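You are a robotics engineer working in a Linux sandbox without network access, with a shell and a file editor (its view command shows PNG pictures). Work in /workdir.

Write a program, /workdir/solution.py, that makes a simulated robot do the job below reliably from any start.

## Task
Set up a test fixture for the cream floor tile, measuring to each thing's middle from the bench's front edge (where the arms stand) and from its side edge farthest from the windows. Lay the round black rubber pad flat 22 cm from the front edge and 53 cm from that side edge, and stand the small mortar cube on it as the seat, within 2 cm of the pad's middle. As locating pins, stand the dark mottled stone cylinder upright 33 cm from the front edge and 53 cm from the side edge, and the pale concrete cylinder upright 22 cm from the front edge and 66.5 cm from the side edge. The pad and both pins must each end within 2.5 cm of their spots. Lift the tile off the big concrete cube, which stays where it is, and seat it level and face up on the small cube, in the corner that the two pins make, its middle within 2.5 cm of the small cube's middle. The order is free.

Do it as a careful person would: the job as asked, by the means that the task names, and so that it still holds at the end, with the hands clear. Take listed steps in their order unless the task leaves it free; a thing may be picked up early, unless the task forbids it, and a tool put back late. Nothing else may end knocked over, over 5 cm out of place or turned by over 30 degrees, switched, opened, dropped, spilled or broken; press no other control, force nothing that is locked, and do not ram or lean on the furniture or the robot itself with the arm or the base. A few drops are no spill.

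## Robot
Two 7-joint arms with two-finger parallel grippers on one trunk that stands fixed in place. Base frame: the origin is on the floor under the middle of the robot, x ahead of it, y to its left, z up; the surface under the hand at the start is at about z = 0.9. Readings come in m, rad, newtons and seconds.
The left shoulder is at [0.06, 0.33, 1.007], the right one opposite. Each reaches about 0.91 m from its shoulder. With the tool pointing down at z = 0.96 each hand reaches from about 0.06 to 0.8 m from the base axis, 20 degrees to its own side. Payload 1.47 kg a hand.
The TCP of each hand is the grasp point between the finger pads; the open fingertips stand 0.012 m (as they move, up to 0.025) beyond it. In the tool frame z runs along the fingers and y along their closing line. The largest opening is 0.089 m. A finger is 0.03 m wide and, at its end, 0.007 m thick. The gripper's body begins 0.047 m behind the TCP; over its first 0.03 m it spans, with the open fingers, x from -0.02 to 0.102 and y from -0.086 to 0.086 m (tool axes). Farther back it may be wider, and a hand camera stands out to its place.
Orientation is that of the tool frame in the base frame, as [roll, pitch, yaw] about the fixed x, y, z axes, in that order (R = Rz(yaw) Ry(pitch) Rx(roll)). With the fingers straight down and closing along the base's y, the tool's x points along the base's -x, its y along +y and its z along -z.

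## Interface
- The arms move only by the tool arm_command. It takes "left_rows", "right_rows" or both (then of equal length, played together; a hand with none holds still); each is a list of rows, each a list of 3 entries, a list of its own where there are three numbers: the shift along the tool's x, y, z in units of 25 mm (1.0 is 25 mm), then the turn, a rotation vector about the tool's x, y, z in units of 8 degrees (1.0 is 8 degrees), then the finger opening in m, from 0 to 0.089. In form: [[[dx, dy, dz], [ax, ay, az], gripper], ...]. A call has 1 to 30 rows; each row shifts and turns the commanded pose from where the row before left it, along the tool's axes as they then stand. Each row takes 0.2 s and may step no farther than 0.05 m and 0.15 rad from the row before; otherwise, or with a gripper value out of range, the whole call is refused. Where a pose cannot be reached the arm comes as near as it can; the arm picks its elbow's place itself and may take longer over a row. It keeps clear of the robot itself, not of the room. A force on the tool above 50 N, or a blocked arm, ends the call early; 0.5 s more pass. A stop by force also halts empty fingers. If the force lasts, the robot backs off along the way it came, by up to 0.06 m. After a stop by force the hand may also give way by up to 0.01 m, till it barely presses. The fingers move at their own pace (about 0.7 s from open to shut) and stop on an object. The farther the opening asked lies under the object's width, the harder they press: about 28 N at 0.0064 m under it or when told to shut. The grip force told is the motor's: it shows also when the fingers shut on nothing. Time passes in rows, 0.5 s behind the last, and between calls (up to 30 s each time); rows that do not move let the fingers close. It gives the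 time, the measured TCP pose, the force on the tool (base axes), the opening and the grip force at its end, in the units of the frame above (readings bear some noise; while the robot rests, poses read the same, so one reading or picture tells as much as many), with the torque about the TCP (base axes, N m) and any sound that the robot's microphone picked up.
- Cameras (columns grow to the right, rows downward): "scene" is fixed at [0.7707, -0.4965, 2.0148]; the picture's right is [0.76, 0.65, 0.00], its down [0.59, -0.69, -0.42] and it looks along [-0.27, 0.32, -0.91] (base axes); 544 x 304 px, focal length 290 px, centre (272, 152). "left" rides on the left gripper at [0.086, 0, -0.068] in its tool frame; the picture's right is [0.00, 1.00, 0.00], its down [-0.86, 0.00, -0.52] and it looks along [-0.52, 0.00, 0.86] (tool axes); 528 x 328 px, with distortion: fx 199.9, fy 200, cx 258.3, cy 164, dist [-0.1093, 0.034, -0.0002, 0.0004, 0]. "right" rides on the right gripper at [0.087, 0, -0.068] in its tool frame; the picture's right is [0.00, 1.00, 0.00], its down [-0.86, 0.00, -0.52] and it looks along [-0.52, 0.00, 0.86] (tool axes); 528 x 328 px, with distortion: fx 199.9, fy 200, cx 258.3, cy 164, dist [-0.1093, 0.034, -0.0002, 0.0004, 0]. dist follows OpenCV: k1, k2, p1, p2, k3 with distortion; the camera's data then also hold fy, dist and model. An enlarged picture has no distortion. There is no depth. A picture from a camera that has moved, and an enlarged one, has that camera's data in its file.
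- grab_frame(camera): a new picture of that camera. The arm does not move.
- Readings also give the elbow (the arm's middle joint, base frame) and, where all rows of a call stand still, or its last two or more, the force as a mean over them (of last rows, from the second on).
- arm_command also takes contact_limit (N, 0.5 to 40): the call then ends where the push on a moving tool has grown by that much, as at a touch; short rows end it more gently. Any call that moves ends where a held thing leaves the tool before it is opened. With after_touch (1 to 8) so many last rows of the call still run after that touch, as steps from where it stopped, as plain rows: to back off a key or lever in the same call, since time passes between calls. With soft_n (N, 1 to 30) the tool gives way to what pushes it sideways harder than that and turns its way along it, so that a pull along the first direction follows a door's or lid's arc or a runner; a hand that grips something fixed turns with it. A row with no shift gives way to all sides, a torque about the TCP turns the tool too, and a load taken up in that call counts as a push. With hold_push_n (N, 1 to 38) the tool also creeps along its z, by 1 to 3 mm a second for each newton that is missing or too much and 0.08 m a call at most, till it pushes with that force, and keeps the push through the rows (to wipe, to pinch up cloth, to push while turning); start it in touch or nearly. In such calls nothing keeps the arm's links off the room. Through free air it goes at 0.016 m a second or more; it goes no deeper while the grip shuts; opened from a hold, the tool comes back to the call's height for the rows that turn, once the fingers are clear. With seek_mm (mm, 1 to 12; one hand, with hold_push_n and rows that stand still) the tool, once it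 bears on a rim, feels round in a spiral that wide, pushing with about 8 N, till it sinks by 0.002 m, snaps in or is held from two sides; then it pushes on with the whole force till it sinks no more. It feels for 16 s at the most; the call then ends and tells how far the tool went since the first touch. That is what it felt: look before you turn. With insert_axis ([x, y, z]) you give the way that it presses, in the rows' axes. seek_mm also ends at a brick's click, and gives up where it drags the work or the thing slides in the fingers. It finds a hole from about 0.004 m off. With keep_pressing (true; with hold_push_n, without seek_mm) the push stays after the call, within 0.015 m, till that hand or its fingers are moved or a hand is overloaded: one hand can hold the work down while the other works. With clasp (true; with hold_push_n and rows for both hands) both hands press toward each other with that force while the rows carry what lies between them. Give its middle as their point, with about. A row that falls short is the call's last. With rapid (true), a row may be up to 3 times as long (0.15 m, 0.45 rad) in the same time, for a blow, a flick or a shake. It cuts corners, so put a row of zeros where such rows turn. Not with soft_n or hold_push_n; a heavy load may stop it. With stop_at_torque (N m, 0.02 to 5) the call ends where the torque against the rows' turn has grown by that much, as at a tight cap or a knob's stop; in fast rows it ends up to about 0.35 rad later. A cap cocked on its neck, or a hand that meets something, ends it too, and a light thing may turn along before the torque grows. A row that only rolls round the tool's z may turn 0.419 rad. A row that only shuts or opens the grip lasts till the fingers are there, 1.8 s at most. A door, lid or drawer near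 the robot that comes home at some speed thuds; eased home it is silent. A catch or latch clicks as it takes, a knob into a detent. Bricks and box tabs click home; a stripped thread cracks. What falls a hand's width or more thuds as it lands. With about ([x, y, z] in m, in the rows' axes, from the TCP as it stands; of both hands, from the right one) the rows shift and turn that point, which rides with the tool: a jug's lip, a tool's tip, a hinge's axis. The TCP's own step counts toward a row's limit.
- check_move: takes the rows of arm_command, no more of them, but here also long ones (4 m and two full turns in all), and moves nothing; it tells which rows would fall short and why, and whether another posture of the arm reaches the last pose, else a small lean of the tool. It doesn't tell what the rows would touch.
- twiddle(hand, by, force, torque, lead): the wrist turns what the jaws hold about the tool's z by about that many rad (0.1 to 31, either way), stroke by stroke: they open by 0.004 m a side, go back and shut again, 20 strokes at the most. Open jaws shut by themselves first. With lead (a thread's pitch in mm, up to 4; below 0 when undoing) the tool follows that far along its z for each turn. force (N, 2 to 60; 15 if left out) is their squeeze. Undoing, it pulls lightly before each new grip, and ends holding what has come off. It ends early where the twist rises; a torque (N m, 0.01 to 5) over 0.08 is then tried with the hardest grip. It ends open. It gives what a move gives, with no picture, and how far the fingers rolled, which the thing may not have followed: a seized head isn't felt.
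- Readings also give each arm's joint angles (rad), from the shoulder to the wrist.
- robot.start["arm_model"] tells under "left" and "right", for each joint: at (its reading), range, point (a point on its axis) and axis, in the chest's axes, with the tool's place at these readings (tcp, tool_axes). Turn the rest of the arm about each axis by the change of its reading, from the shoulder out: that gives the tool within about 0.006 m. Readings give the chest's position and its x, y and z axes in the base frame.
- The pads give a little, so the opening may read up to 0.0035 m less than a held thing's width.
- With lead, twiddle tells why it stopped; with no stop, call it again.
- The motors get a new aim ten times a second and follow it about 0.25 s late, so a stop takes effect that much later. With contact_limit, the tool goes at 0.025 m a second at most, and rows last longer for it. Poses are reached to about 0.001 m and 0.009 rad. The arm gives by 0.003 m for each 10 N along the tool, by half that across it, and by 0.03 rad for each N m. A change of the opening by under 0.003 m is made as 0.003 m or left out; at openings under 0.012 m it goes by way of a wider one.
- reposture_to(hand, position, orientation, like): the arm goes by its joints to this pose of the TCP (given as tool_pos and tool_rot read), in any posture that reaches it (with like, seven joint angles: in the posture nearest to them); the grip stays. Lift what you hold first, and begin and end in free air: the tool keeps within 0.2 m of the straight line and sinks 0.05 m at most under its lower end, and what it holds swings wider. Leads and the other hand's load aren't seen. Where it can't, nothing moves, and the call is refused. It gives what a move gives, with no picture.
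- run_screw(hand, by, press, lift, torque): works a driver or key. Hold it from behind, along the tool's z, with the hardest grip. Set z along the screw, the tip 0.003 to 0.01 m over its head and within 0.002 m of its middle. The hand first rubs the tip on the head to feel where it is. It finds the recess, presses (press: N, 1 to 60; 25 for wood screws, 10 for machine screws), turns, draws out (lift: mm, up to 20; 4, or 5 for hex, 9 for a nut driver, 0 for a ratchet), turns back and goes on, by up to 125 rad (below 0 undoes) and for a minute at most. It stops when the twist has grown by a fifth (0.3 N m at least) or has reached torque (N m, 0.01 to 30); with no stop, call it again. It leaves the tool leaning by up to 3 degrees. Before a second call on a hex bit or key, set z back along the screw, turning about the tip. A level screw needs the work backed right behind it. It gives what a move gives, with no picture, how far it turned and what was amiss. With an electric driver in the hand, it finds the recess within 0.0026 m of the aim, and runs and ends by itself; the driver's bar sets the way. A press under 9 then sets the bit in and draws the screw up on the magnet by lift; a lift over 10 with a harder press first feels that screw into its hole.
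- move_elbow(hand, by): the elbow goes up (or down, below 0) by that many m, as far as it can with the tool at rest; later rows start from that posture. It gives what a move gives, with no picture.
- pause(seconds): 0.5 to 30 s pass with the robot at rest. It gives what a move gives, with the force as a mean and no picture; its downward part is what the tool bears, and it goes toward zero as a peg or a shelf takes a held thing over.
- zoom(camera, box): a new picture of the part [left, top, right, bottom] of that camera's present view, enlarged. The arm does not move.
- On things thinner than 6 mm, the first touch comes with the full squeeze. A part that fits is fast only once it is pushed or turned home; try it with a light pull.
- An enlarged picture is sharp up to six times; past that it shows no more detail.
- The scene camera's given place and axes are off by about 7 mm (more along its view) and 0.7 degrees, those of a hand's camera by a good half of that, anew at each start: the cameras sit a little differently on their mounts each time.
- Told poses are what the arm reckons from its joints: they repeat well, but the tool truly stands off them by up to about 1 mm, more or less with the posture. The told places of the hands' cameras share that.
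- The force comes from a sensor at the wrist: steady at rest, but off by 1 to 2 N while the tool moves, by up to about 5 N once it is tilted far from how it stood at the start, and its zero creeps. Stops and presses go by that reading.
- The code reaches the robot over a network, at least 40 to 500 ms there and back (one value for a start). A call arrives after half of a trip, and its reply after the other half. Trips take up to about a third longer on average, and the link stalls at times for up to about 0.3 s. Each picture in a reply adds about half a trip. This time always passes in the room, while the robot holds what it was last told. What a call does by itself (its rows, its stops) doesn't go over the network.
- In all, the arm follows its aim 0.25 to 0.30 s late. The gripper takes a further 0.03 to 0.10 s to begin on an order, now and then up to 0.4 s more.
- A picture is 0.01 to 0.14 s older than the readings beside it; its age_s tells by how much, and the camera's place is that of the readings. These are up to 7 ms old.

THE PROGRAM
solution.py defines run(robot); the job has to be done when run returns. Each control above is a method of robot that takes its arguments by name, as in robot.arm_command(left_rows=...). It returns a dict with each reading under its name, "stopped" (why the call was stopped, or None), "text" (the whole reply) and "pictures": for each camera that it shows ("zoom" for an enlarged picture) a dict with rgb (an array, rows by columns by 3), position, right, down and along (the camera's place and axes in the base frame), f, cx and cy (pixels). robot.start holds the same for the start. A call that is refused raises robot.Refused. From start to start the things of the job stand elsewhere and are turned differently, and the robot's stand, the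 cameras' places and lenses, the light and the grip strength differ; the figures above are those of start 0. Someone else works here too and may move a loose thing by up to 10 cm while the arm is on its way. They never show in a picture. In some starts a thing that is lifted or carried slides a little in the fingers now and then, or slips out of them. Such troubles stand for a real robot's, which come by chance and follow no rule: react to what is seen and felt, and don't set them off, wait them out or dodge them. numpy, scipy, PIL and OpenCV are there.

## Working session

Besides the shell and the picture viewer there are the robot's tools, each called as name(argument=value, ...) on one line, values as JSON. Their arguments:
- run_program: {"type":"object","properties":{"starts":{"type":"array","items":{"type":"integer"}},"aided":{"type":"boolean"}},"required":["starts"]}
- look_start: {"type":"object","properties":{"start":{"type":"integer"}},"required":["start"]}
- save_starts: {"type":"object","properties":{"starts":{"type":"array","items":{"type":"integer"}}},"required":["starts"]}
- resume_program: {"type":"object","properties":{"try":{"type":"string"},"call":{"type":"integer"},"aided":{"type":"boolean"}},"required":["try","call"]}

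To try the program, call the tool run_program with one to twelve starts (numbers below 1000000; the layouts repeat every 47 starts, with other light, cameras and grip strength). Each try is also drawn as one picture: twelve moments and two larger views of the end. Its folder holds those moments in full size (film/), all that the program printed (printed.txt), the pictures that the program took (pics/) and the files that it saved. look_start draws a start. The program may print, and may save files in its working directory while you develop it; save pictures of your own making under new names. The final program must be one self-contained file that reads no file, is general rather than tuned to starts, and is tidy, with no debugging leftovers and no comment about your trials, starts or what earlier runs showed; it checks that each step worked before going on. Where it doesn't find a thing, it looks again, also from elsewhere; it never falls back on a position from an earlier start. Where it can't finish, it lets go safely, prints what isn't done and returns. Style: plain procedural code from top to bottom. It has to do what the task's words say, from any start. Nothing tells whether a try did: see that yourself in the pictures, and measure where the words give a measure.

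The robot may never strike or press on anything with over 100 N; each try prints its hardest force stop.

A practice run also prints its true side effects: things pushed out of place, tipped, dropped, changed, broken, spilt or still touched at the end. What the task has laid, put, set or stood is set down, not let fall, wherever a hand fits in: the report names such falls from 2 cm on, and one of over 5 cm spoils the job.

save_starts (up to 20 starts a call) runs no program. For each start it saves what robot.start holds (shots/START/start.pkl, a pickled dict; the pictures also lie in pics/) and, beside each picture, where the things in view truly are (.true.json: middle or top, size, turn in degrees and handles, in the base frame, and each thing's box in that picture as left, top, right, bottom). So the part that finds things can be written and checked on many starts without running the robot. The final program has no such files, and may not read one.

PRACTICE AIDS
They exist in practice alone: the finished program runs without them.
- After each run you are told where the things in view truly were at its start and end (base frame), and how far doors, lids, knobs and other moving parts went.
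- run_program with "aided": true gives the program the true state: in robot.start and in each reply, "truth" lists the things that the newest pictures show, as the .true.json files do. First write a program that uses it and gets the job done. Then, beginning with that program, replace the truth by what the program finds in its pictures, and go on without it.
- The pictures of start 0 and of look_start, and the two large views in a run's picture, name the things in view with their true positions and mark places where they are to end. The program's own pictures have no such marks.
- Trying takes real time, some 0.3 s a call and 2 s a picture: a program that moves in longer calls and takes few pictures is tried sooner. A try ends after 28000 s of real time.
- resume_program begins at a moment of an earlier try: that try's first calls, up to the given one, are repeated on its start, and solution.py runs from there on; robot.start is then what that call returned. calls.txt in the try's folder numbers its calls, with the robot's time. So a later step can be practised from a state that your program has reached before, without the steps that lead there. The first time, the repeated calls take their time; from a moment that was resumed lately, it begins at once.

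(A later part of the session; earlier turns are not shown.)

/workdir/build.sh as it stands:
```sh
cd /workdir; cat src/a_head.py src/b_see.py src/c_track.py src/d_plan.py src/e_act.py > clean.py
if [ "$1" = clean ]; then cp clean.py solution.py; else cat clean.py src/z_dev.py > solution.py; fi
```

```bash
cd /workdir; cat src/e_act.py src/z_dev.py
```

```text
# ---------------------------------------------------------------- handling

def approach(robot, name, goal, opening, last_look):
    """Brings a hand to the thing in stages, looking at each. Gives the plan, or None if the scene has to be gone over anew."""
    for _ in range(4):
        plan, planned = plan_move(name, goal), dict(things)
        if plan is None:
            return None
        hand, way = plan
        travel(robot, hand, backed(way[0], 0.12), opening)
        for distance in (0.12, 0.06, 0.0):
            touched = distance < 0.12 and move(robot, hand, [backed(way[0], distance)], opening, step=0.005, contact_limit=5)
            seen = distance < last_look or look(robot, hand, name)
            swing = wrap(yaw_of(things[name][1][:, 0]) - yaw_of(planned[name][1][:, 0]), np.pi / 2) * (name == "cube")
            steady = apart(things[name][0], planned[name][0]) < 0.005 and abs(swing) < 0.1
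            if touched or not seen or not steady or others_moved(planned, name):
                break
        else:
            return plan
        if distance < 0.12:
            move(robot, hand, [backed(way[0], 0.12)], opening, step=0.02)
            seen = look(robot, hand, name)
        if not seen or others_moved(planned, name):
            return None
    return None


def take_hold(name, hand):
    position, axes = tool(hand)
    held[name] = hand, (things[name][0] - position) @ axes, axes.T @ things[name][1]


def grip_and_lift(robot, hand, name, lifted):
    """Gives the force that the empty hand reads and the thing's weight, which is 0 if it has not come along."""
    unloaded = downward_force(robot, hand)
    set_fingers(robot, hand, 0.0)
    if abs(now[hand + "_opening"] - 2 * HALF[name].min()) > 0.005:
        return unloaded, 0.0
    take_hold(name, hand)
    move(robot, hand, [lifted], 0.0, step=0.006)
    weight = downward_force(robot, hand) - unloaded
    return unloaded, weight if weight > 1.5 else 0.0


def lower(robot, name):
    """Lowers the held thing straight down until it touches."""
    hand = held[name][0]
    height = things[name][0][2] - resting(name, things[name][0])[2]
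    move(robot, hand, [raised(tool(hand), -height - 0.008)], 0.0, step=0.002, contact_limit=4)


def release(robot, hand, name):
    """Opens the fingers and draws them off the thing."""
    if held.pop(name, None):
        things[name] = resting(name, things[name][0]), turn(yaw_of(things[name][1][:, 0]))
    if name == "tile":
        set_fingers(robot, hand, SLOT)
        move(robot, hand, [backed(tool(hand), 0.07)], SLOT, step=0.008)
    else:
        set_fingers(robot, hand, RELEASE)
        move(robot, hand, [raised(backed(tool(hand), 0.09), 0.03)], RELEASE, step=0.015)


def carry(robot, hand, name, way, weight):
    """Follows the way in short stretches. Ends where the weight is gone, or goes back to a free place if things change."""
    planned, borne = dict(things), downward_force(robot, hand)
    stretches = [way[first:first + 3] for first in range(0, len(way), 3)]
    for count, stretch in enumerate(stretches):
        touched = move(robot, hand, stretch, 0.0, step=0.005, contact_limit=5)
        before, borne = borne, downward_force(robot, hand)
        if before - borne > weight / 2:
            print("The %s has slipped." % name)
            return
        if (len(stretches) - count) % 2:
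            look(robot, hand)
        if touched or others_moved(planned, name):
            for pose in way[3 * count::-1]:
                move(robot, hand, [pose], 0.0, step=0.005, contact_limit=5)
                if standing_gaps(name, things[name][0][None])[0] > 0.01:
                    break
            return


def move_upright(robot, name, goal):
    """Takes a pin or the cube from above and stands it with its middle at the goal."""
    plan = approach(robot, name, goal, OPEN, last_look=0.0)
    if plan is None:
        return
    hand, way = plan
    _, weight = grip_and_lift(robot, hand, name, way[1])
    if weight:
        carry(robot, hand, name, way[1:], weight)
    if name in held:
        lower(robot, name)
    release(robot, hand, name)
    look(robot, hand, name)


def push_pad(robot, goal):
    """The pad is wider than the jaws open, so it is slid along the bench."""
    plan = approach(robot, "pad", goal, FORK, last_look=0.06)
    if plan is None:
        return
    hand, (start, end) = plan
    riders = ["pad", "cube"] if rests_on("cube", "pad") else ["pad"]
    move(robot, hand, [end], FORK, step=0.005, contact_limit=6)
    ahead = (end[0] - start[0]) / apart(end[0], start[0])
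    for name in riders:
        things[name] = things[name][0] + max(apart(tool(hand)[0], start[0]) - 0.012, 0) * ahead, things[name][1]
    clear = tool(hand)[0] - 0.006 * ahead, end[1]
    move(robot, hand, [clear, backed(clear, 0.12)], FORK, step=0.015)
    look(robot, hand, "pad")


def seat_tile(robot, unloaded):
    """Lowers the tile until its support bears the whole weight."""
    lower(robot, "tile")
    for _ in range(8):
        if downward_force(robot, "left", 1.0) - unloaded < 1.0:
            return
        move(robot, "left", [raised(tool("left"), -0.002)], 0.0)


def move_tile(robot, goal):
    """Takes the tile by its overhanging left edge and lays it level with its middle at the goal."""
    plan = plan_tile(goal)
    if plan is None:
        return
    planned, take = dict(things), plan[1][0]
    for hand in HANDS:
        park(robot, hand)
    reposture(robot, "left", raised(backed(take, 0.1), 0.17), [0.7, 0.6, 0.1, 1.6, 2.3, 0.8, 2.0])
    if move(robot, "left", [backed(take, 0.07)], SLOT, step=0.005, contact_limit=8):
        return
    observe(take_close_up(robot, things["tile"][0]), "tile")
    plan = plan_tile(goal)
    if plan is None or others_moved(planned, None):
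        return
    take, lifted, over, aside, put = plan[1]
    if move(robot, "left", [backed(take, 0.07), take], SLOT, step=0.005, contact_limit=5):
        move(robot, "left", [backed(take, 0.07)], SLOT, step=0.008)
        return

    unloaded, weight = grip_and_lift(robot, "left", "tile", lifted)
    if weight > 6:
        touched = move(robot, "left", [over], 0.0, step=0.005, contact_limit=6)
        look(robot, "left")
        if touched or others_moved(planned, "tile"):
            move(robot, "left", [lifted], 0.0, step=0.01)
        else:
            move(robot, "left", [aside], 0.0, step=0.005, contact_limit=6)
            move(robot, "left", [aimed_tile(robot, aside, put)], 0.0, step=0.003, contact_limit=6)
    if "tile" in held:
        seat_tile(robot, unloaded)
    release(robot, "left", "tile")
    park(robot, "left")
    observe(take_close_up(robot, things["tile"][0]), "tile")


def aimed_tile(robot, aside, put):
    """The pose put, corrected for how one picture shows the tile in the fingers and the stone pin beside it."""
    downward_force(robot, "left", 1.0)
    view = take_close_up(robot, things["tile"][0])
    observe(view, "stone pin", 0.015)
    pose = locate(view, "tile", things["tile"][0], 0.03)
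    if pose is None or not rests_on_place(put):
        return put
    things["tile"] = pose
    take_hold("tile", "left")
    swing = turn(bench["heading"] - tile_heading())
    position = goal_of("tile") - swing @ (pose[0] - tool("left")[0])
    return np.r_[position[:2], put[0][2]], swing @ put[1]


def rests_on_place(put):
    return apart(put[0] + 0.084 * put[1][:, 2], things["cube"][0]) < 0.03


def bring(robot, name, goal):
    if name == "pad":
        push_pad(robot, goal)
    elif name == "tile":
        move_tile(robot, goal)
    else:
        move_upright(robot, name, goal)


def let_go(robot):
    """Sets down what a hand still holds."""
    for name, (hand, _, _) in list(held.items()):
        lower(robot, name)
        release(robot, hand, name)


# ---------------------------------------------------------------- the job

def goal_of(name):
    """Where the thing's middle belongs. Tile and pins give way to each other a little, so that they neither touch nor gape."""
    if name == "cube":
        return resting("cube", things["pad"][0])
    clearance = HALF["stone pin"][0] + PLAY
    if name == "tile":
        seat = bench_distances(things["cube"][0])
        pins = np.array([bench_distances(things["stone pin"][0])[0], SPOTS["concrete pin"][1]])
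        return resting("tile", on_bench(*seat + np.clip(pins - clearance - HALF["tile"][1::-1] - seat, -0.013, 0.013)))
    goal = on_bench(*SPOTS[name], HALF[name][2])
    if name in PINS and rests_on("tile", "cube"):
        outward = (goal - on_bench(*SPOTS["pad"], HALF[name][2])) / apart(goal, on_bench(*SPOTS["pad"]))
        goal += outward * np.clip(clearance - distance_to("tile", np.r_[goal[:2], things["tile"][0][2]]), 0, 0.012)
    return goal


def unfinished():
    """The things that are not yet in their places, in the order of work."""
    errors = {name: np.linalg.norm(things[name][0] - goal_of(name)) for name in ORDER}
    errors["tile"] += 0.1 * abs(tile_heading() - bench["heading"])
    settled = ("pad", "cube", "tile") if rests_on("tile", "cube") and errors["tile"] < 0.014 else ()
    return [name for name in ORDER if errors[name] > (0.016 if name in settled else 0.009)]


def work_on(robot, name):
    """One go at a thing, after clearing its way if need be."""
    goal = goal_of(name)
    if name in ("pad", "cube") and rests_on("tile", "cube"):
        name, goal = "tile", resting("tile", things["block"][0])
    if name == "tile" and not (rests_on("tile", "block") or rests_on("tile", "cube")):
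        raise Trouble("the tile lies on neither cube")
    if plan_move(name, goal) is None:
        other, place = plan_room(name, goal)
        bring(robot, other, place)
        if other == name:
            return
    bring(robot, name, goal)


def run(robot):
    note(robot.start)
    left, surveyed, troubles = list(ORDER), False, 0
    for _ in range(30):
        try:
            if not surveyed:
                survey(robot)
                surveyed = True
            look_over(robot)
            left = unfinished()
            if not left:
                break
            work_on(robot, left[0])
        except (Trouble, robot.Refused) as trouble:
            print("Trouble:", trouble)
            let_go(robot)
            troubles += 1
            if troubles > 3:
                break
    for hand in HANDS:
        park(robot, hand)
    print("Not in place: " + ", ".join(left) if left else "The fixture is set up.")


# ======== DEV HOOKS
import pickle, builtins, time as _time
LOGF = open("log.txt", "w", buffering=1)
def log(*a): builtins.print(*a, file=LOGF)
def print(*a): log("PRINT", *a); builtins.print(*a)
np.set_printoptions(precision=3, suppress=True, linewidth=200)
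NAMES = {"capping pad": "pad", "mortar cube": "cube", "rock core": "stone pin", "drilled concrete core": "concrete pin", "floor tile": "tile", "concrete cube": "block"}
LOG, LAST, CALLS = [], {}, [0]
def truth(): return {NAMES[t["name"]]: t for t in now.get("truth", []) if t["name"] in NAMES}
def uv(p): return (bench_distances(p) * 1000).round().astype(int).tolist() if bench else p
def hook(name, after=None, before=None):
    f = globals()[name]
    def g(*a, **k):
        if before: before(*a, **k)
        t = _time.time(); r = f(*a, **k)
        if after: after(r, _time.time() - t, *a, **k)
        return r
    globals()[name] = g
def _note(r, dt, reply):
    CALLS[0] += 1
    for n, t in truth().items():
        if n in LAST and n not in held and np.linalg.norm(np.array(t["centre"]) - LAST[n]) > 0.004: log("   TRUE-MOVED", n, uv(LAST[n]), uv(np.array(t["centre"])), t["centre"][2], t["yaw"], t["tilt"])
        LAST[n] = np.array(t["centre"])
    odd = [l for l in reply.get("text", "").split("\n") if "sound" in l or "heard" in l]
    if odd: log("   SOUND", odd)
def _state(hand, goal):
    p, r = tool(hand)
    e = "" if goal is None else "err %s %.1f" % ((1000 * (p - goal[0])).round(), np.degrees(Rotation.from_matrix(r @ goal[1].T).magnitude()))
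    log("   c%d t%.1f" % (CALLS[0] - 1, now["t"]), hand, uv(p), "z%.0f" % (1000 * (p[2] - 0.9)), e, "F", now[hand + "_wrist_force"], "o", now[hand + "_opening"], now[hand + "_grasp_force"], (now["stopped"] or "")[:100])
def _view(r, dt, picture, camera):
    LOG.append(dict(now, pictures={"zoom" if "zoom" in now["pictures"] else camera: picture}, name=None, bench=dict(bench), known=dict(things), held=dict(held), corrections=dict(corrections)))
    log("  view #%d" % (len(LOG) - 1), camera, "c%d" % (CALLS[0] - 1))
def _cand(r, dt, view, name, near, reach):
    t = truth().get(name)
    if r: log("     see", name, "%.2f/%.2f" % r[0][:2], uv(r[0][2][0]), "" if name not in things else "shift %.0f" % (1000 * apart(r[0][2][0], things[name][0])), "" if not t else "ERR %s" % (1000 * (r[0][2][0] - t["centre"])).round(), "next %.2f" % r[1][0] if len(r) > 1 else "")
    else: log("     see", name, "none")
def _plan(r, dt, name, goal):
    log(" plan", name, uv(things[name][0]), "->", uv(goal), r and (r[0], "lean %.0f" % np.degrees(np.arccos(-r[1][0][1][2, 2])), "yaw", np.degrees([yaw_of(p[1][:, 1]) + np.pi / 2 for p in (r[1][0], r[1][-1])]).round(), [uv(p[0]) for p in r[1][1::4]]), "%.1fs" % dt)
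hook("note", _note)
hook("move", lambda r, dt, robot, hand, poses, *a, **k: _state(hand, poses[-1]))
hook("reposture", lambda r, dt, robot, hand, pose, like: _state(hand, pose))
hook("set_fingers", lambda r, dt, robot, hand, o: _state(hand, None))
hook("downward_force", lambda r, dt, *a: log("      force %.1f" % r))
hook("view_of", _view); hook("candidates", _cand); hook("plan_move", _plan)
hook("work_on", before=lambda robot, name: log("== work_on", name, {n: uv(p[0]) for n, p in things.items()}))
hook("plan_room", lambda r, dt, *a: log(" ROOM", r[0], uv(r[1]), "%.0fs" % dt))
hook("find", before=lambda robot, name, v: log(" FIND", name))
hook("measure_bench", lambda r, dt, v: log(" bench", r, bench))
hook("calibrate", lambda r, dt, camera, *a: log(" calibrated", camera, (1000 * corrections[camera]).round(1)))
hook("grip_and_lift", lambda r, dt, robot, hand, name, *a: log(" WEIGHT", name, "%.1f" % r[1]))
_run = run
def run(robot):
    try:
        _run(robot)
    finally:
        log("END", {n: uv(p[0]) for n, p in things.items()}, bench, "t", now["t"])
        pickle.dump(LOG, open("log.pkl", "wb"))
```

```bash
cd /workdir; bash build.sh; python3 -c "import ast;ast.parse(open('solution.py').read())"; ls runs; cat dev/truth.py
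```

```text
002_start1
004_start0
005_start32
006_start1
007_start1
007_start28
007_start3
008_start0
009_start0
009_start13
009_start14
009_start16
009_start22
009_start25
009_start26
009_start29
009_start32
009_start4
009_start5
009_start6
import json,pickle,numpy as np
def things(s):
    th={}
    for c in ['scene','left','right']:
        for t in json.load(open(f'/workdir/shots/{s}/pics/000_{c}.true.json'))['things']:
            th.setdefault(t['name'],t)
    return th
KNOWN={6:(0.47,0.53),11:(0.42,0.53),14:(0.42,0.53),16:(0.37,0.38),22:(0.27,0.38),23:(0.37,0.48)}
def corner(s):
    th=things(s)
    if 'far bench top' in th:
        t=th['far bench top']['top']; return np.array([t[0]-0.865,t[1]+0.865])
    return np.array(KNOWN[s])
def start(s): return pickle.load(open(f'/workdir/shots/{s}/start.pkl','rb'))
if __name__=='__main__':
    for s in range(34):
        th=things(s); c=corner(s)
        r=lambda n:'(%.3f %.3f)'%(th[n]['centre'][0]-c[0],c[1]-th[n]['centre'][1])
        p=np.array(th['drilled concrete core']['centre'][:2])
        print(s,np.round(c,2),'pad',r('capping pad'),'cube',r('mortar cube'),'rock',r('rock core'),'conc',r('drilled concrete core'),'tile',r('floor tile'),'reach %.3f %.3f'%(np.hypot(*(p-[.06,.33])),np.hypot(*(p-[.06,-.33]))))
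```

run_program(starts=[0,16,28], aided=true)

```text
start 0: the program ran to its end; ended at 1719 s after 1067 calls; force stops 0; side effects: none; picture: runs/010_start0/film.png
truly, at the start (base frame, m): capping pad middle [0.384, 0.15, 0.906], turned -90.0 degrees; far bench top top [1.135, -0.485, 0.9], turned -90.0 degrees; mortar cube middle [0.493, 0.082, 0.925], turned -27.0 degrees; rock core middle [0.571, -0.044, 0.95], turned 76.0 degrees; drilled concrete core middle [0.915, -0.272, 0.95], turned 176.0 degrees; floor tile middle [0.464, -0.49, 1.007], turned -90.0 degrees; far bench front first drawer middle [0.46, 0.065, 0.769], slid to 0.0 (shut 0.0, open 0.38); concrete cube middle [0.464, -0.49, 0.95], turned -90.0 degrees
truly, at the end (base frame, m): capping pad middle [0.384, 0.15, 0.906], turned -90.0 degrees; mortar cube middle [0.493, 0.082, 0.925], turned -27.0 degrees; rock core middle [0.571, -0.044, 0.95], turned 76.0 degrees; drilled concrete core middle [0.915, -0.272, 0.95], turned 176.0 degrees; floor tile middle [0.464, -0.49, 1.007], turned -90.0 degrees; concrete cube middle [0.464, -0.49, 0.95], turned -90.0 degrees
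truly, parts that move: far bench front first drawer slides from 0 (shut) to 380 (open) mm: 0 at the start, 0 to 0 on the way, 0 at the end; far bench front second drawer slides from 0 (shut) to 380 (open) mm: 0 at the start, 0 to 0 on the way, 0 at the end
Not in place: stone pin, pad, cube, tile, concrete pin

start 16: the program ran to its end; ended at 1633 s after 1064 calls; force stops 0; side effects: none; picture: runs/010_start16/film.png
truly, at the start (base frame, m): capping pad middle [0.481, 0.141, 0.906], turned 82.0 degrees; mortar cube middle [0.606, 0.08, 0.925], turned 103.0 degrees; rock core middle [0.421, -0.156, 0.95], turned 50.0 degrees; drilled concrete core middle [0.779, -0.028, 0.95], turned 10.0 degrees; floor tile middle [0.519, -0.49, 1.007], turned -90.0 degrees; concrete cube middle [0.519, -0.49, 0.95], turned -90.0 degrees; far bench front first drawer middle [0.56, 0.065, 0.769], slid to 0.0 (shut 0.0, open 0.38)
truly, at the end (base frame, m): capping pad middle [0.481, 0.141, 0.906], turned 82.0 degrees; mortar cube middle [0.606, 0.08, 0.925], turned 103.0 degrees; rock core middle [0.421, -0.156, 0.95], turned 50.0 degrees; drilled concrete core middle [0.779, -0.028, 0.95], turned 10.0 degrees; floor tile middle [0.519, -0.49, 1.007], turned -90.0 degrees; concrete cube middle [0.519, -0.49, 0.95], turned -90.0 degrees
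truly, parts that move: far bench front first drawer slides from 0 (shut) to 380 (open) mm: 0 at the start, 0 to 0 on the way, 0 at the end; far bench front second drawer slides from 0 (shut) to 380 (open) mm: 0 at the start, 0 to 0 on the way, 0 at the end
Not in place: stone pin, pad, cube, tile, concrete pin

start 28: the program ran to its end; ended at 1370 s after 881 calls; force stops 0; side effects: none; picture: runs/010_start28/film.png
truly, at the start (base frame, m): capping pad middle [0.495, 0.25, 0.906], turned -90.0 degrees; far bench top top [1.285, -0.385, 0.9], turned -90.0 degrees; mortar cube middle [0.672, 0.181, 0.925], turned -102.0 degrees; rock core middle [0.592, 0.203, 0.95], turned -174.0 degrees; drilled concrete core middle [0.657, -0.261, 0.95], turned 8.0 degrees; floor tile middle [0.575, -0.39, 1.007], turned -90.0 degrees; concrete cube middle [0.575, -0.39, 0.95], turned -90.0 degrees
truly, at the end (base frame, m): capping pad middle [0.642, -0.048, 0.906], turned -86.0 degrees; mortar cube middle [0.672, 0.181, 0.925], turned -102.0 degrees; rock core middle [0.753, -0.051, 0.95], turned 171.0 degrees; drilled concrete core middle [0.657, -0.261, 0.95], turned 8.0 degrees; floor tile middle [0.575, -0.39, 1.007], turned -90.0 degrees
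truly, parts that move: far bench front first drawer slides from 0 (shut) to 380 (open) mm: 0 at the start, 0 to 0 on the way, 0 at the end; far bench front second drawer slides from 0 (shut) to 380 (open) mm: 0 at the start, 0 to 0 on the way, 0 at the end
Not in place: cube, tile, concrete pin
```

```bash
cd /workdir; head -150 runs/010_start0/log.txt | cut -c1-260
```

```text
   c1 t0.8 left [0.379 0.098 1.17 ] z270 err [-0.  0. -0.] 0.1 F [0.1, -0.1, -0.1] o 0.0888 0.1 
   c2 t4.3 left [0.279 0.6   1.25 ] z350 err [-1.  0.  0.] 0.2 F [0.0, 0.5, -0.1] o 0.0888 0.0 
   c3 t7.6 right [ 0.28 -0.6   1.25] z350 err [ 0. -0.  0.] 0.3 F [0.0, -0.2, -0.2] o 0.0888 0.1 
   c4 t10.3 left [0.42  0.33  1.191] z291 err [ 0. -0.  1.] 0.2 F [-0.5, -0.8, -0.1] o 0.0888 0.0 
  view #0 left c5
 calibrated left [-1.   0.4 -6.2 -0.5 -0.7 -1.3]
 bench True {'corner': array([0.272, 0.38 , 0.9  ]), 'heading': np.float64(-0.0034906585039892668)}
   c6 t14.7 left [171, 209] z290 err [-1. -0.  0.] 0.3 F [-1.0, -0.8, 0.3] o 0.0888 0.0 
  view #1 left c7
 bench True {'corner': array([0.272, 0.379, 0.9  ]), 'heading': np.float64(-0.0034906585039892668)}
   c8 t19.4 left [7, -220] z350 err [ 1. -1.  0.] 0.1 F [-0.1, 0.2, -0.2] o 0.0888 0.0 
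  view #2 scene c9
 FIND tile
     see tile 0.58/1.00 [188, 859]  ERR [-6.  9.  0.] next 0.38
  view #3 scene c10
     see tile 0.50/1.00 [191, 858]  ERR [-4. 10.  0.] next 0.35
 FIND pad
     see pad 0.75/1.00 [107, 222]  ERR [-6.  7.  0.] next 0.63
  view #4 scene c11
     see pad 0.66/1.00 [108, 220]  ERR [-5.  9.  0.] next 0.18
 FIND stone pin
     see stone pin 0.61/1.00 [293, 413]  ERR [-7.  9.  0.] next 0.42
  view #5 scene c12
     see stone pin 0.59/1.00 [296, 414]  ERR [-5.  8.  0.] next 0.25
 FIND concrete pin
     see concrete pin 0.55/1.00 [636, 642]  ERR [-9.  7.  0.] next 0.39
  view #6 scene c13
     see concrete pin 0.52/1.00 [637, 642]  ERR [-8.  7.  0.] next 0.27
 FIND cube
     see cube 0.34/1.00 [215, 288]  ERR [-7.  9.  0.] next 0.27
  view #7 scene c14
     see cube 0.46/1.00 [217, 288]  ERR [-5.  9.  0.] next 0.26
   c15 t29.4 right [162, 847] z290 err [-0.  0. -0.] 0.3 F [0.0, -0.6, -0.2] o 0.0888 0.1 
  view #8 right c16
 calibrated right [ 3.2 -2.1 -2.   0.3  1.8  2.4]
     see tile 0.42/1.00 [196, 867] shift 10 ERR [1. 1. 0.] next 0.27
     see pad 0.76/1.00 [114, 229] shift 11 ERR [ 1. -0.  0.] next 0.40
     see stone pin 0.61/1.00 [299, 421] shift 7 ERR [-2.  1.  0.] next 0.37
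     see concrete pin none
     see cube 0.41/1.00 [223, 297] shift 11 ERR [ 1. -1.  0.] next 0.29
 calibrated scene [-0.9  2.8 -3.2 -5.3 -0.8 -1. ]
   c17 t31.8 right [11, 979] z350 err [-0. -0. -0.] 0.3 F [-0.3, -0.5, 0.0] o 0.0888 0.1 
  view #9 scene c18
     see tile 0.60/1.00 [194, 867] shift 2 ERR [-1.  1.  0.] next 0.39
     see pad 0.76/1.00 [112, 232] shift 3 ERR [-0. -3.  0.] next 0.68
     see stone pin 0.60/1.00 [298, 422] shift 1 ERR [-2.  0.  0.] next 0.43
     see concrete pin 0.54/1.00 [641, 649] shift 8 ERR [-4.  0.  0.] next 0.37
     see cube 0.34/1.00 [220, 296] shift 2 ERR [-1.  0.  0.] next 0.20
== work_on stone pin {'tile': [196, 867], 'block': [196, 867], 'pad': [114, 229], 'stone pin': [299, 421], 'concrete pin': [637, 642], 'cube': [223, 297]}
 plan stone pin [299, 421] -> [330, 530] ('right', 'lean 0', 'yaw', array([30., 15.]), [[299, 421], [314, 490]]) 0.3s
 plan stone pin [299, 421] -> [330, 530] ('right', 'lean 0', 'yaw', array([30., 15.]), [[299, 421], [314, 490]]) 0.3s
   c19 t37.5 right [298, 420] z196 err [-0.  1. -1.] 0.3 F [0.0, 0.0, -0.1] o 0.0888 0.1 
  view #10 right c20
     see pad 0.60/1.00 [111, 228] shift 3 ERR [-1.  0.  0.] next 0.39
     see stone pin 0.57/1.00 [300, 420] shift 1 ERR [-0.  2.  0.] next 0.21
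     see cube 0.45/1.00 [220, 295] shift 3 ERR [-2.  1.  0.] next 0.27
   c21 t41.0 right [298, 421] z138 err [-1. -0.  1.] 0.1 F [0.0, 0.2, 0.2] o 0.0888 0.0 
  view #11 right c22
     see pad 0.51/0.69 [111, 229] shift 3 ERR [-1.  0.  0.] next 0.32
     see stone pin 0.52/1.00 [300, 421] shift 0 ERR [-0.  1.  0.] next 0.15
     see cube 0.48/1.00 [220, 296] shift 0 ERR [-1.  1.  0.] next 0.29
   c23 t44.8 right [298, 421] z77 err [-0. -1. -1.] 0.1 F [-0.1, 0.0, 0.0] o 0.0888 0.1 
  view #12 right c24
     see pad none
     see stone pin none
     see concrete pin none
     see cube 0.53/0.81 [220, 297] shift 1 ERR [-1. -0.  0.] 
   c25 t47.5 right [299, 419] z197 err [ 0.  1. -0.] 0.2 F [0.0, 0.0, -0.4] o 0.0888 0.0 
  view #13 right c26
     see pad 0.59/1.00 [110, 227] shift 4 ERR [-3.  1.  0.] next 0.41
     see stone pin 0.58/1.00 [300, 420] shift 0 ERR [-0.  2.  0.] next 0.20
     see cube 0.43/1.00 [220, 295] shift 2 ERR [-2.  1.  0.] next 0.22
 plan stone pin [300, 420] -> [330, 530] ('right', 'lean 0', 'yaw', array([30., 15.]), [[300, 420], [315, 490]]) 0.2s
   c27 t49.1 right [300, 421] z197 err [ 1. -0. -0.] 0.2 F [0.1, 0.1, -0.3] o 0.0888 0.1 
  view #14 right c28
     see pad 0.59/0.97 [110, 228] shift 3 ERR [-2.  0.  0.] next 0.38
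     see stone pin 0.57/1.00 [300, 420] shift 0 ERR [-0.  2.  0.] next 0.20
     see cube 0.44/1.00 [220, 296] shift 0 ERR [-2.  1.  0.] next 0.24
   c29 t52.7 right [299, 419] z137 err [-0.  1.  0.] 0.2 F [0.1, -0.2, 0.0] o 0.0888 0.0 
  view #15 right c30
     see pad 0.52/0.69 [111, 228] shift 3 ERR [-1.  1.  0.] next 0.32
     see stone pin 0.53/1.00 [301, 420] shift 1 ERR [0. 2. 0.] next 0.15
     see cube 0.49/1.00 [220, 296] shift 1 ERR [-2.  0.  0.] next 0.27
   c31 t56.5 right [300, 420] z77 err [ 1. -0. -0.] 0.2 F [0.0, -0.1, -0.2] o 0.0888 0.1 
  view #16 right c32
     see pad none
     see stone pin 0.20/0.92 [286, 425] shift 15 ERR [-14.  -2.   0.] 
     see concrete pin none
     see cube 0.53/0.82 [221, 295] shift 1 ERR [-1.  1.  0.] 
   c33 t59.1 right [299, 420] z197 err [-1.  1.  0.] 0.1 F [-0.5, 0.0, -0.2] o 0.0888 0.1 
  view #17 right c34
     see pad 0.60/1.00 [110, 228] shift 3 ERR [-2.  1.  0.] next 0.42
     see stone pin 0.56/1.00 [300, 420] shift 1 ERR [-0.  2.  0.] next 0.20
     see cube 0.46/1.00 [220, 295] shift 1 ERR [-2.  1.  0.] next 0.22
 plan stone pin [300, 420] -> [330, 530] ('right', 'lean 0', 'yaw', array([30., 15.]), [[300, 420], [315, 490]]) 0.3s
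   c35 t60.8 right [301, 421] z197 err [ 1. -0.  0.] 0.0 F [0.5, -0.1, 0.0] o 0.0888 0.1 
  view #18 right c36
     see stone pin 0.58/1.00 [299, 420] shift 1 ERR [-1.  2.  0.] next 0.22
     see cube 0.46/1.00 [220, 295] shift 1 ERR [-2.  1.  0.] next 0.22
   c37 t64.6 right [299, 421] z138 err [-1. -0.  1.] 0.0 F [-0.1, 0.0, 0.0] o 0.0888 0.1 
  view #19 right c38
     see pad 0.52/0.69 [111, 228] shift 3 ERR [-1.  0.  0.] next 0.30
     see stone pin 0.53/1.00 [300, 421] shift 1 ERR [0. 1. 0.] next 0.19
     see cube 0.49/1.00 [220, 296] shift 1 ERR [-2. -0.  0.] next 0.28
   c39 t68.4 right [300, 420] z77 err [ 0.  0. -0.] 0.1 F [0.1, 0.0, -0.1] o 0.0888 0.1 
  view #20 right c40
     see pad none
     see stone pin 0.21/0.88 [282, 425] shift 19 ERR [-18.  -3.   0.] 
     see concrete pin none
     see cube 0.53/0.85 [220, 297] shift 0 ERR [-1. -0.  0.] 
   c41 t71.1 right [300, 420] z197 err [ 0.  1. -0.] 0.1 F [0.4, -0.3, -0.4] o 0.0888 0.1 
  view #21 right c42
     see pad 0.60/1.00 [110, 228] shift 4 ERR [-2.  1.  0.] next 0.42
     see stone pin 0.57/1.00 [300, 420] shift 1 ERR [-0.  2.  0.] next 0.19
     see cube 0.44/1.00 [220, 295] shift 2 ERR [-2.  1.  0.] next 0.23
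 plan stone pin [300, 420] -> [330, 530] ('right', 'lean 0', 'yaw', array([30., 15.]), [[300, 420], [315, 490]]) 0.3s
   c43 t72.8 right [299, 421] z198 err [-1. -0.  1.] 0.0 F [0.1, 0.1, -0.2] o 0.0888 0.1 
  view #22 right c44
     see pad 0.59/0.93 [111, 228] shift 3 ERR [-1.  1.  0.] next 0.39
     see stone pin 0.57/1.00 [300, 420] shift 0 ERR [0. 2. 0.] next 0.19
     see cube 0.46/1.00 [220, 295] shift 1 ERR [-2.  1.  0.] next 0.22
   c45 t76.5 right [301, 419] z136 err [ 1.  1. -1.] 0.0 F [-0.1, 0.0, 0.0] o 0.0888 0.0 
  view #23 right c46
     see pad 0.51/0.69 [112, 229] shift 2 ERR [-1. -0.  0.] next 0.29
     see stone pin 0.52/1.00 [300, 421] shift 1 ERR [-1.  1.  0.] next 0.17
     see concrete pin none
     see cube 0.50/1.00 [221, 297] shift 1 ERR [-1. -0.  0.] next 0.22
   c47 t80.2 right [300, 420] z78 err [ 0. -0.  1.] 0.2 F [0.0, 0.0, 0.0] o 0.0888 0.1 
  view #24 right c48
     see pad none
     see stone pin none
     see concrete pin none
     see cube 0.54/0.82 [221, 296] shift 1 ERR [-1.  1.  0.] 
   c49 t82.6 right [300, 420] z197 err [-0. -0. -0.] 0.1 F [0.3, -0.4, 0.3] o 0.0888 0.1 
  view #25 right c50
     see pad 0.59/1.00 [110, 228] shift 3 ERR [-2.  1.  0.] next 0.36
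     see stone pin 0.56/1.00 [300, 420] shift 1 ERR [-0.  2.  0.] next 0.18
     see cube 0.44/1.00 [220, 296] shift 1 ERR [-2.  1.  0.] next 0.21
   c51 t84.5 right [280, 432] z270 err [ 0. -0. -0.] 0.2 F [0.5, -0.1, -0.1] o 0.0888 0.1 
   c52 t87.1 right [13, 979] z350 err [ 2.  0. -0.] 0.0 F [-0.2, -0.2, 0.0] o 0.0888 0.1 
  view #26 scene c53
     see tile 0.59/1.00 [193, 867] shift 3 ERR [-1.  2.  0.] next 0.48
     see pad 0.75/1.00 [112, 232] shift 3 ERR [-0. -3.  0.] next 0.67
     see stone pin 0.61/1.00 [298, 422] shift 2 ERR [-2.  0.  0.] next 0.44
     see concrete pin 0.55/1.00 [641, 649] shift 8 ERR [-4. -0.  0.] next 0.36
     see cube 0.34/1.00 [220, 296] shift 0 ERR [-1.  0.  0.] next 0.19
== work_on stone pin {'tile': [196, 867], 'block': [196, 867], 'pad': [114, 229], 'stone pin': [300, 420], 'concrete pin': [637, 642], 'cube': [220, 296]}
 plan stone pin [300, 420] -> [330, 530] ('right', 'lean 0', 'yaw', array([30., 15.]), [[300, 420], [315, 490]]) 0.3s
 plan stone pin [300, 420] -> [330, 530] ('right', 'lean 0', 'yaw', array([30., 15.]), [[300, 420], [315, 490]]) 0.3s
   c54 t93.6 right [298, 420] z197 err [-2.  0.  0.] 0.1 F [0.0, -0.2, 0.0] o 0.0888 0.2 
```

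```bash
cd /workdir; cat dev/ev.py; cat dev/data.py; cat dev/grid.py; ls runs/010_start0 ; ls runs/010_start0/pics | head -30; ls -la runs/010_start0/log.pkl
```

```text
import sys,time,pickle,collections
sys.path.insert(0,'/workdir/dev')
exec(open('/workdir/src/a_head.py').read()+open('/workdir/src/b_see.py').read())
import data
np.set_printoptions(precision=3,suppress=True,linewidth=200)
CAL={}
def setup(e):
    now.clear(); now.update(e); things.clear(); things.update(e['known']); things.update(e['true']); held.clear()
    if 'corner' in e: bench.update(corner=np.r_[e['corner'],0.9],heading=0.0)
    cam='scene' if e['kind']=='zoom' else e['kind']; run=e['id'].split('#')[0]
    corrections.clear(); corrections.update(CAL.get(run,{}))
    v=view_of(e['picture'],cam)
    if cam in HANDS and cam not in corrections and e[cam+'_opening']>0.088:
        v=calibrate_hand(v,cam); CAL[run]=dict(corrections)
    return v
def draw(img,view,name,pose,col):
    m,s,a,b,sharp=outline(name); R=pose[1]; c=view['position']-pose[0]
    fa=((c-m@R.T)*(a@R.T)).sum(1)>0; fb=((c-m@R.T)*(b@R.T)).sum(1)>0
    sh=(fa!=fb)|(fa&sharp)
    u,v,_=project(view,pose[0]+m[sh]@R.T)
    for x,y in zip(u,v):
        if 0<=x<img.shape[1]-1 and 0<=y<img.shape[0]-1: cv2.circle(img,(int(round(x)),int(round(y))),1,col,-1)
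import pickle,glob,json,numpy as np,sys
from scipy.spatial.transform import Rotation
sys.path.insert(0,'/workdir/dev')
import truth as T
NAMES = {"capping pad": "pad", "mortar cube": "cube", "rock core": "stone pin", "drilled concrete core": "concrete pin", "floor tile": "tile", "concrete cube": "block"}
def tpose(t):
    return np.array(t["centre"],float), Rotation.from_euler("z",t["yaw"],degrees=True).as_matrix() @ Rotation.from_euler("y", t["tilt"], degrees=True).as_matrix()
def records(pattern='runs/009_*'):
    for d in sorted(glob.glob('/workdir/'+pattern)):
        try: L=pickle.load(open(d+'/log.pkl','rb'))
        except Exception: continue
        s=int(d.split('start')[-1])
        for i,e in enumerate(L):
            e['id']='%s#%d'%(d.split('/')[-1],i); e['start']=s
            e['true']={NAMES[t['name']]:tpose(t) for t in e.get('truth',[]) if t['name'] in NAMES}
            e['picture']=list(e['pictures'].values())[0]; e['kind']=list(e['pictures'])[0]
            if s%47<34: e['corner']=T.corner(s%47)
            yield e
if __name__=='__main__':
    for s in range(34):
        p=T.start(s)['pictures']['scene']; c=T.corner(s)
        print(s,c.round(2),(p['position']-np.r_[c,0.9]).round(2),p['along'].round(2),round(p['f']), 'dist' in p)
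    for e in records():
        if e['name']=='tile' and e['left_grasp_force']>5: print(e['id'],e['left_torque'],e['left_wrist_force'],np.array(e['known']['tile'][0])-e['left_tool_pos'], e['left_opening'])
import sys,cv2,numpy as np,os
out=sys.argv[1]; cols=int(sys.argv[2]); fs=sys.argv[3:]
ims=[]
for f in fs:
    a=cv2.imread(f); im=np.zeros((330,546,3),np.uint8)
    if a.shape[1]>546 or a.shape[0]>330:
        k=min(546/a.shape[1],330/a.shape[0]); a=cv2.resize(a,None,fx=k,fy=k,interpolation=cv2.INTER_AREA)
    im[:a.shape[0],:a.shape[1]]=a[:330,:546]
    cv2.putText(im,'/'.join(f.split('/')[-3::2]),(4,14),0,0.45,(0,255,255),1); ims.append(im)
while len(ims)%cols: ims.append(np.zeros_like(ims[0]))
cv2.imwrite(out,np.vstack([np.hstack(ims[i:i+cols]) for i in range(0,len(ims),cols)]))
calls.txt
film
film.png
log.pkl
log.txt
pics
printed.txt
solution.py
000_left.json
000_left.png
000_right.json
000_right.png
000_scene.json
000_scene.png
006_left.json
006_left.png
009_left.json
009_left.png
011_scene.json
011_scene.png
012_zoom.json
012_zoom.png
013_zoom.json
013_zoom.png
015_zoom.json
015_zoom.png
016_zoom.json
016_zoom.png
017_zoom.json
017_zoom.png
019_right.json
019_right.png
022_scene.json
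022_scene.png
025_right.json
025_right.png
027_right.json
027_right.png
-rw-r--r-- 1 agent agent 270031024 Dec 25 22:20 runs/010_start0/log.pkl
```

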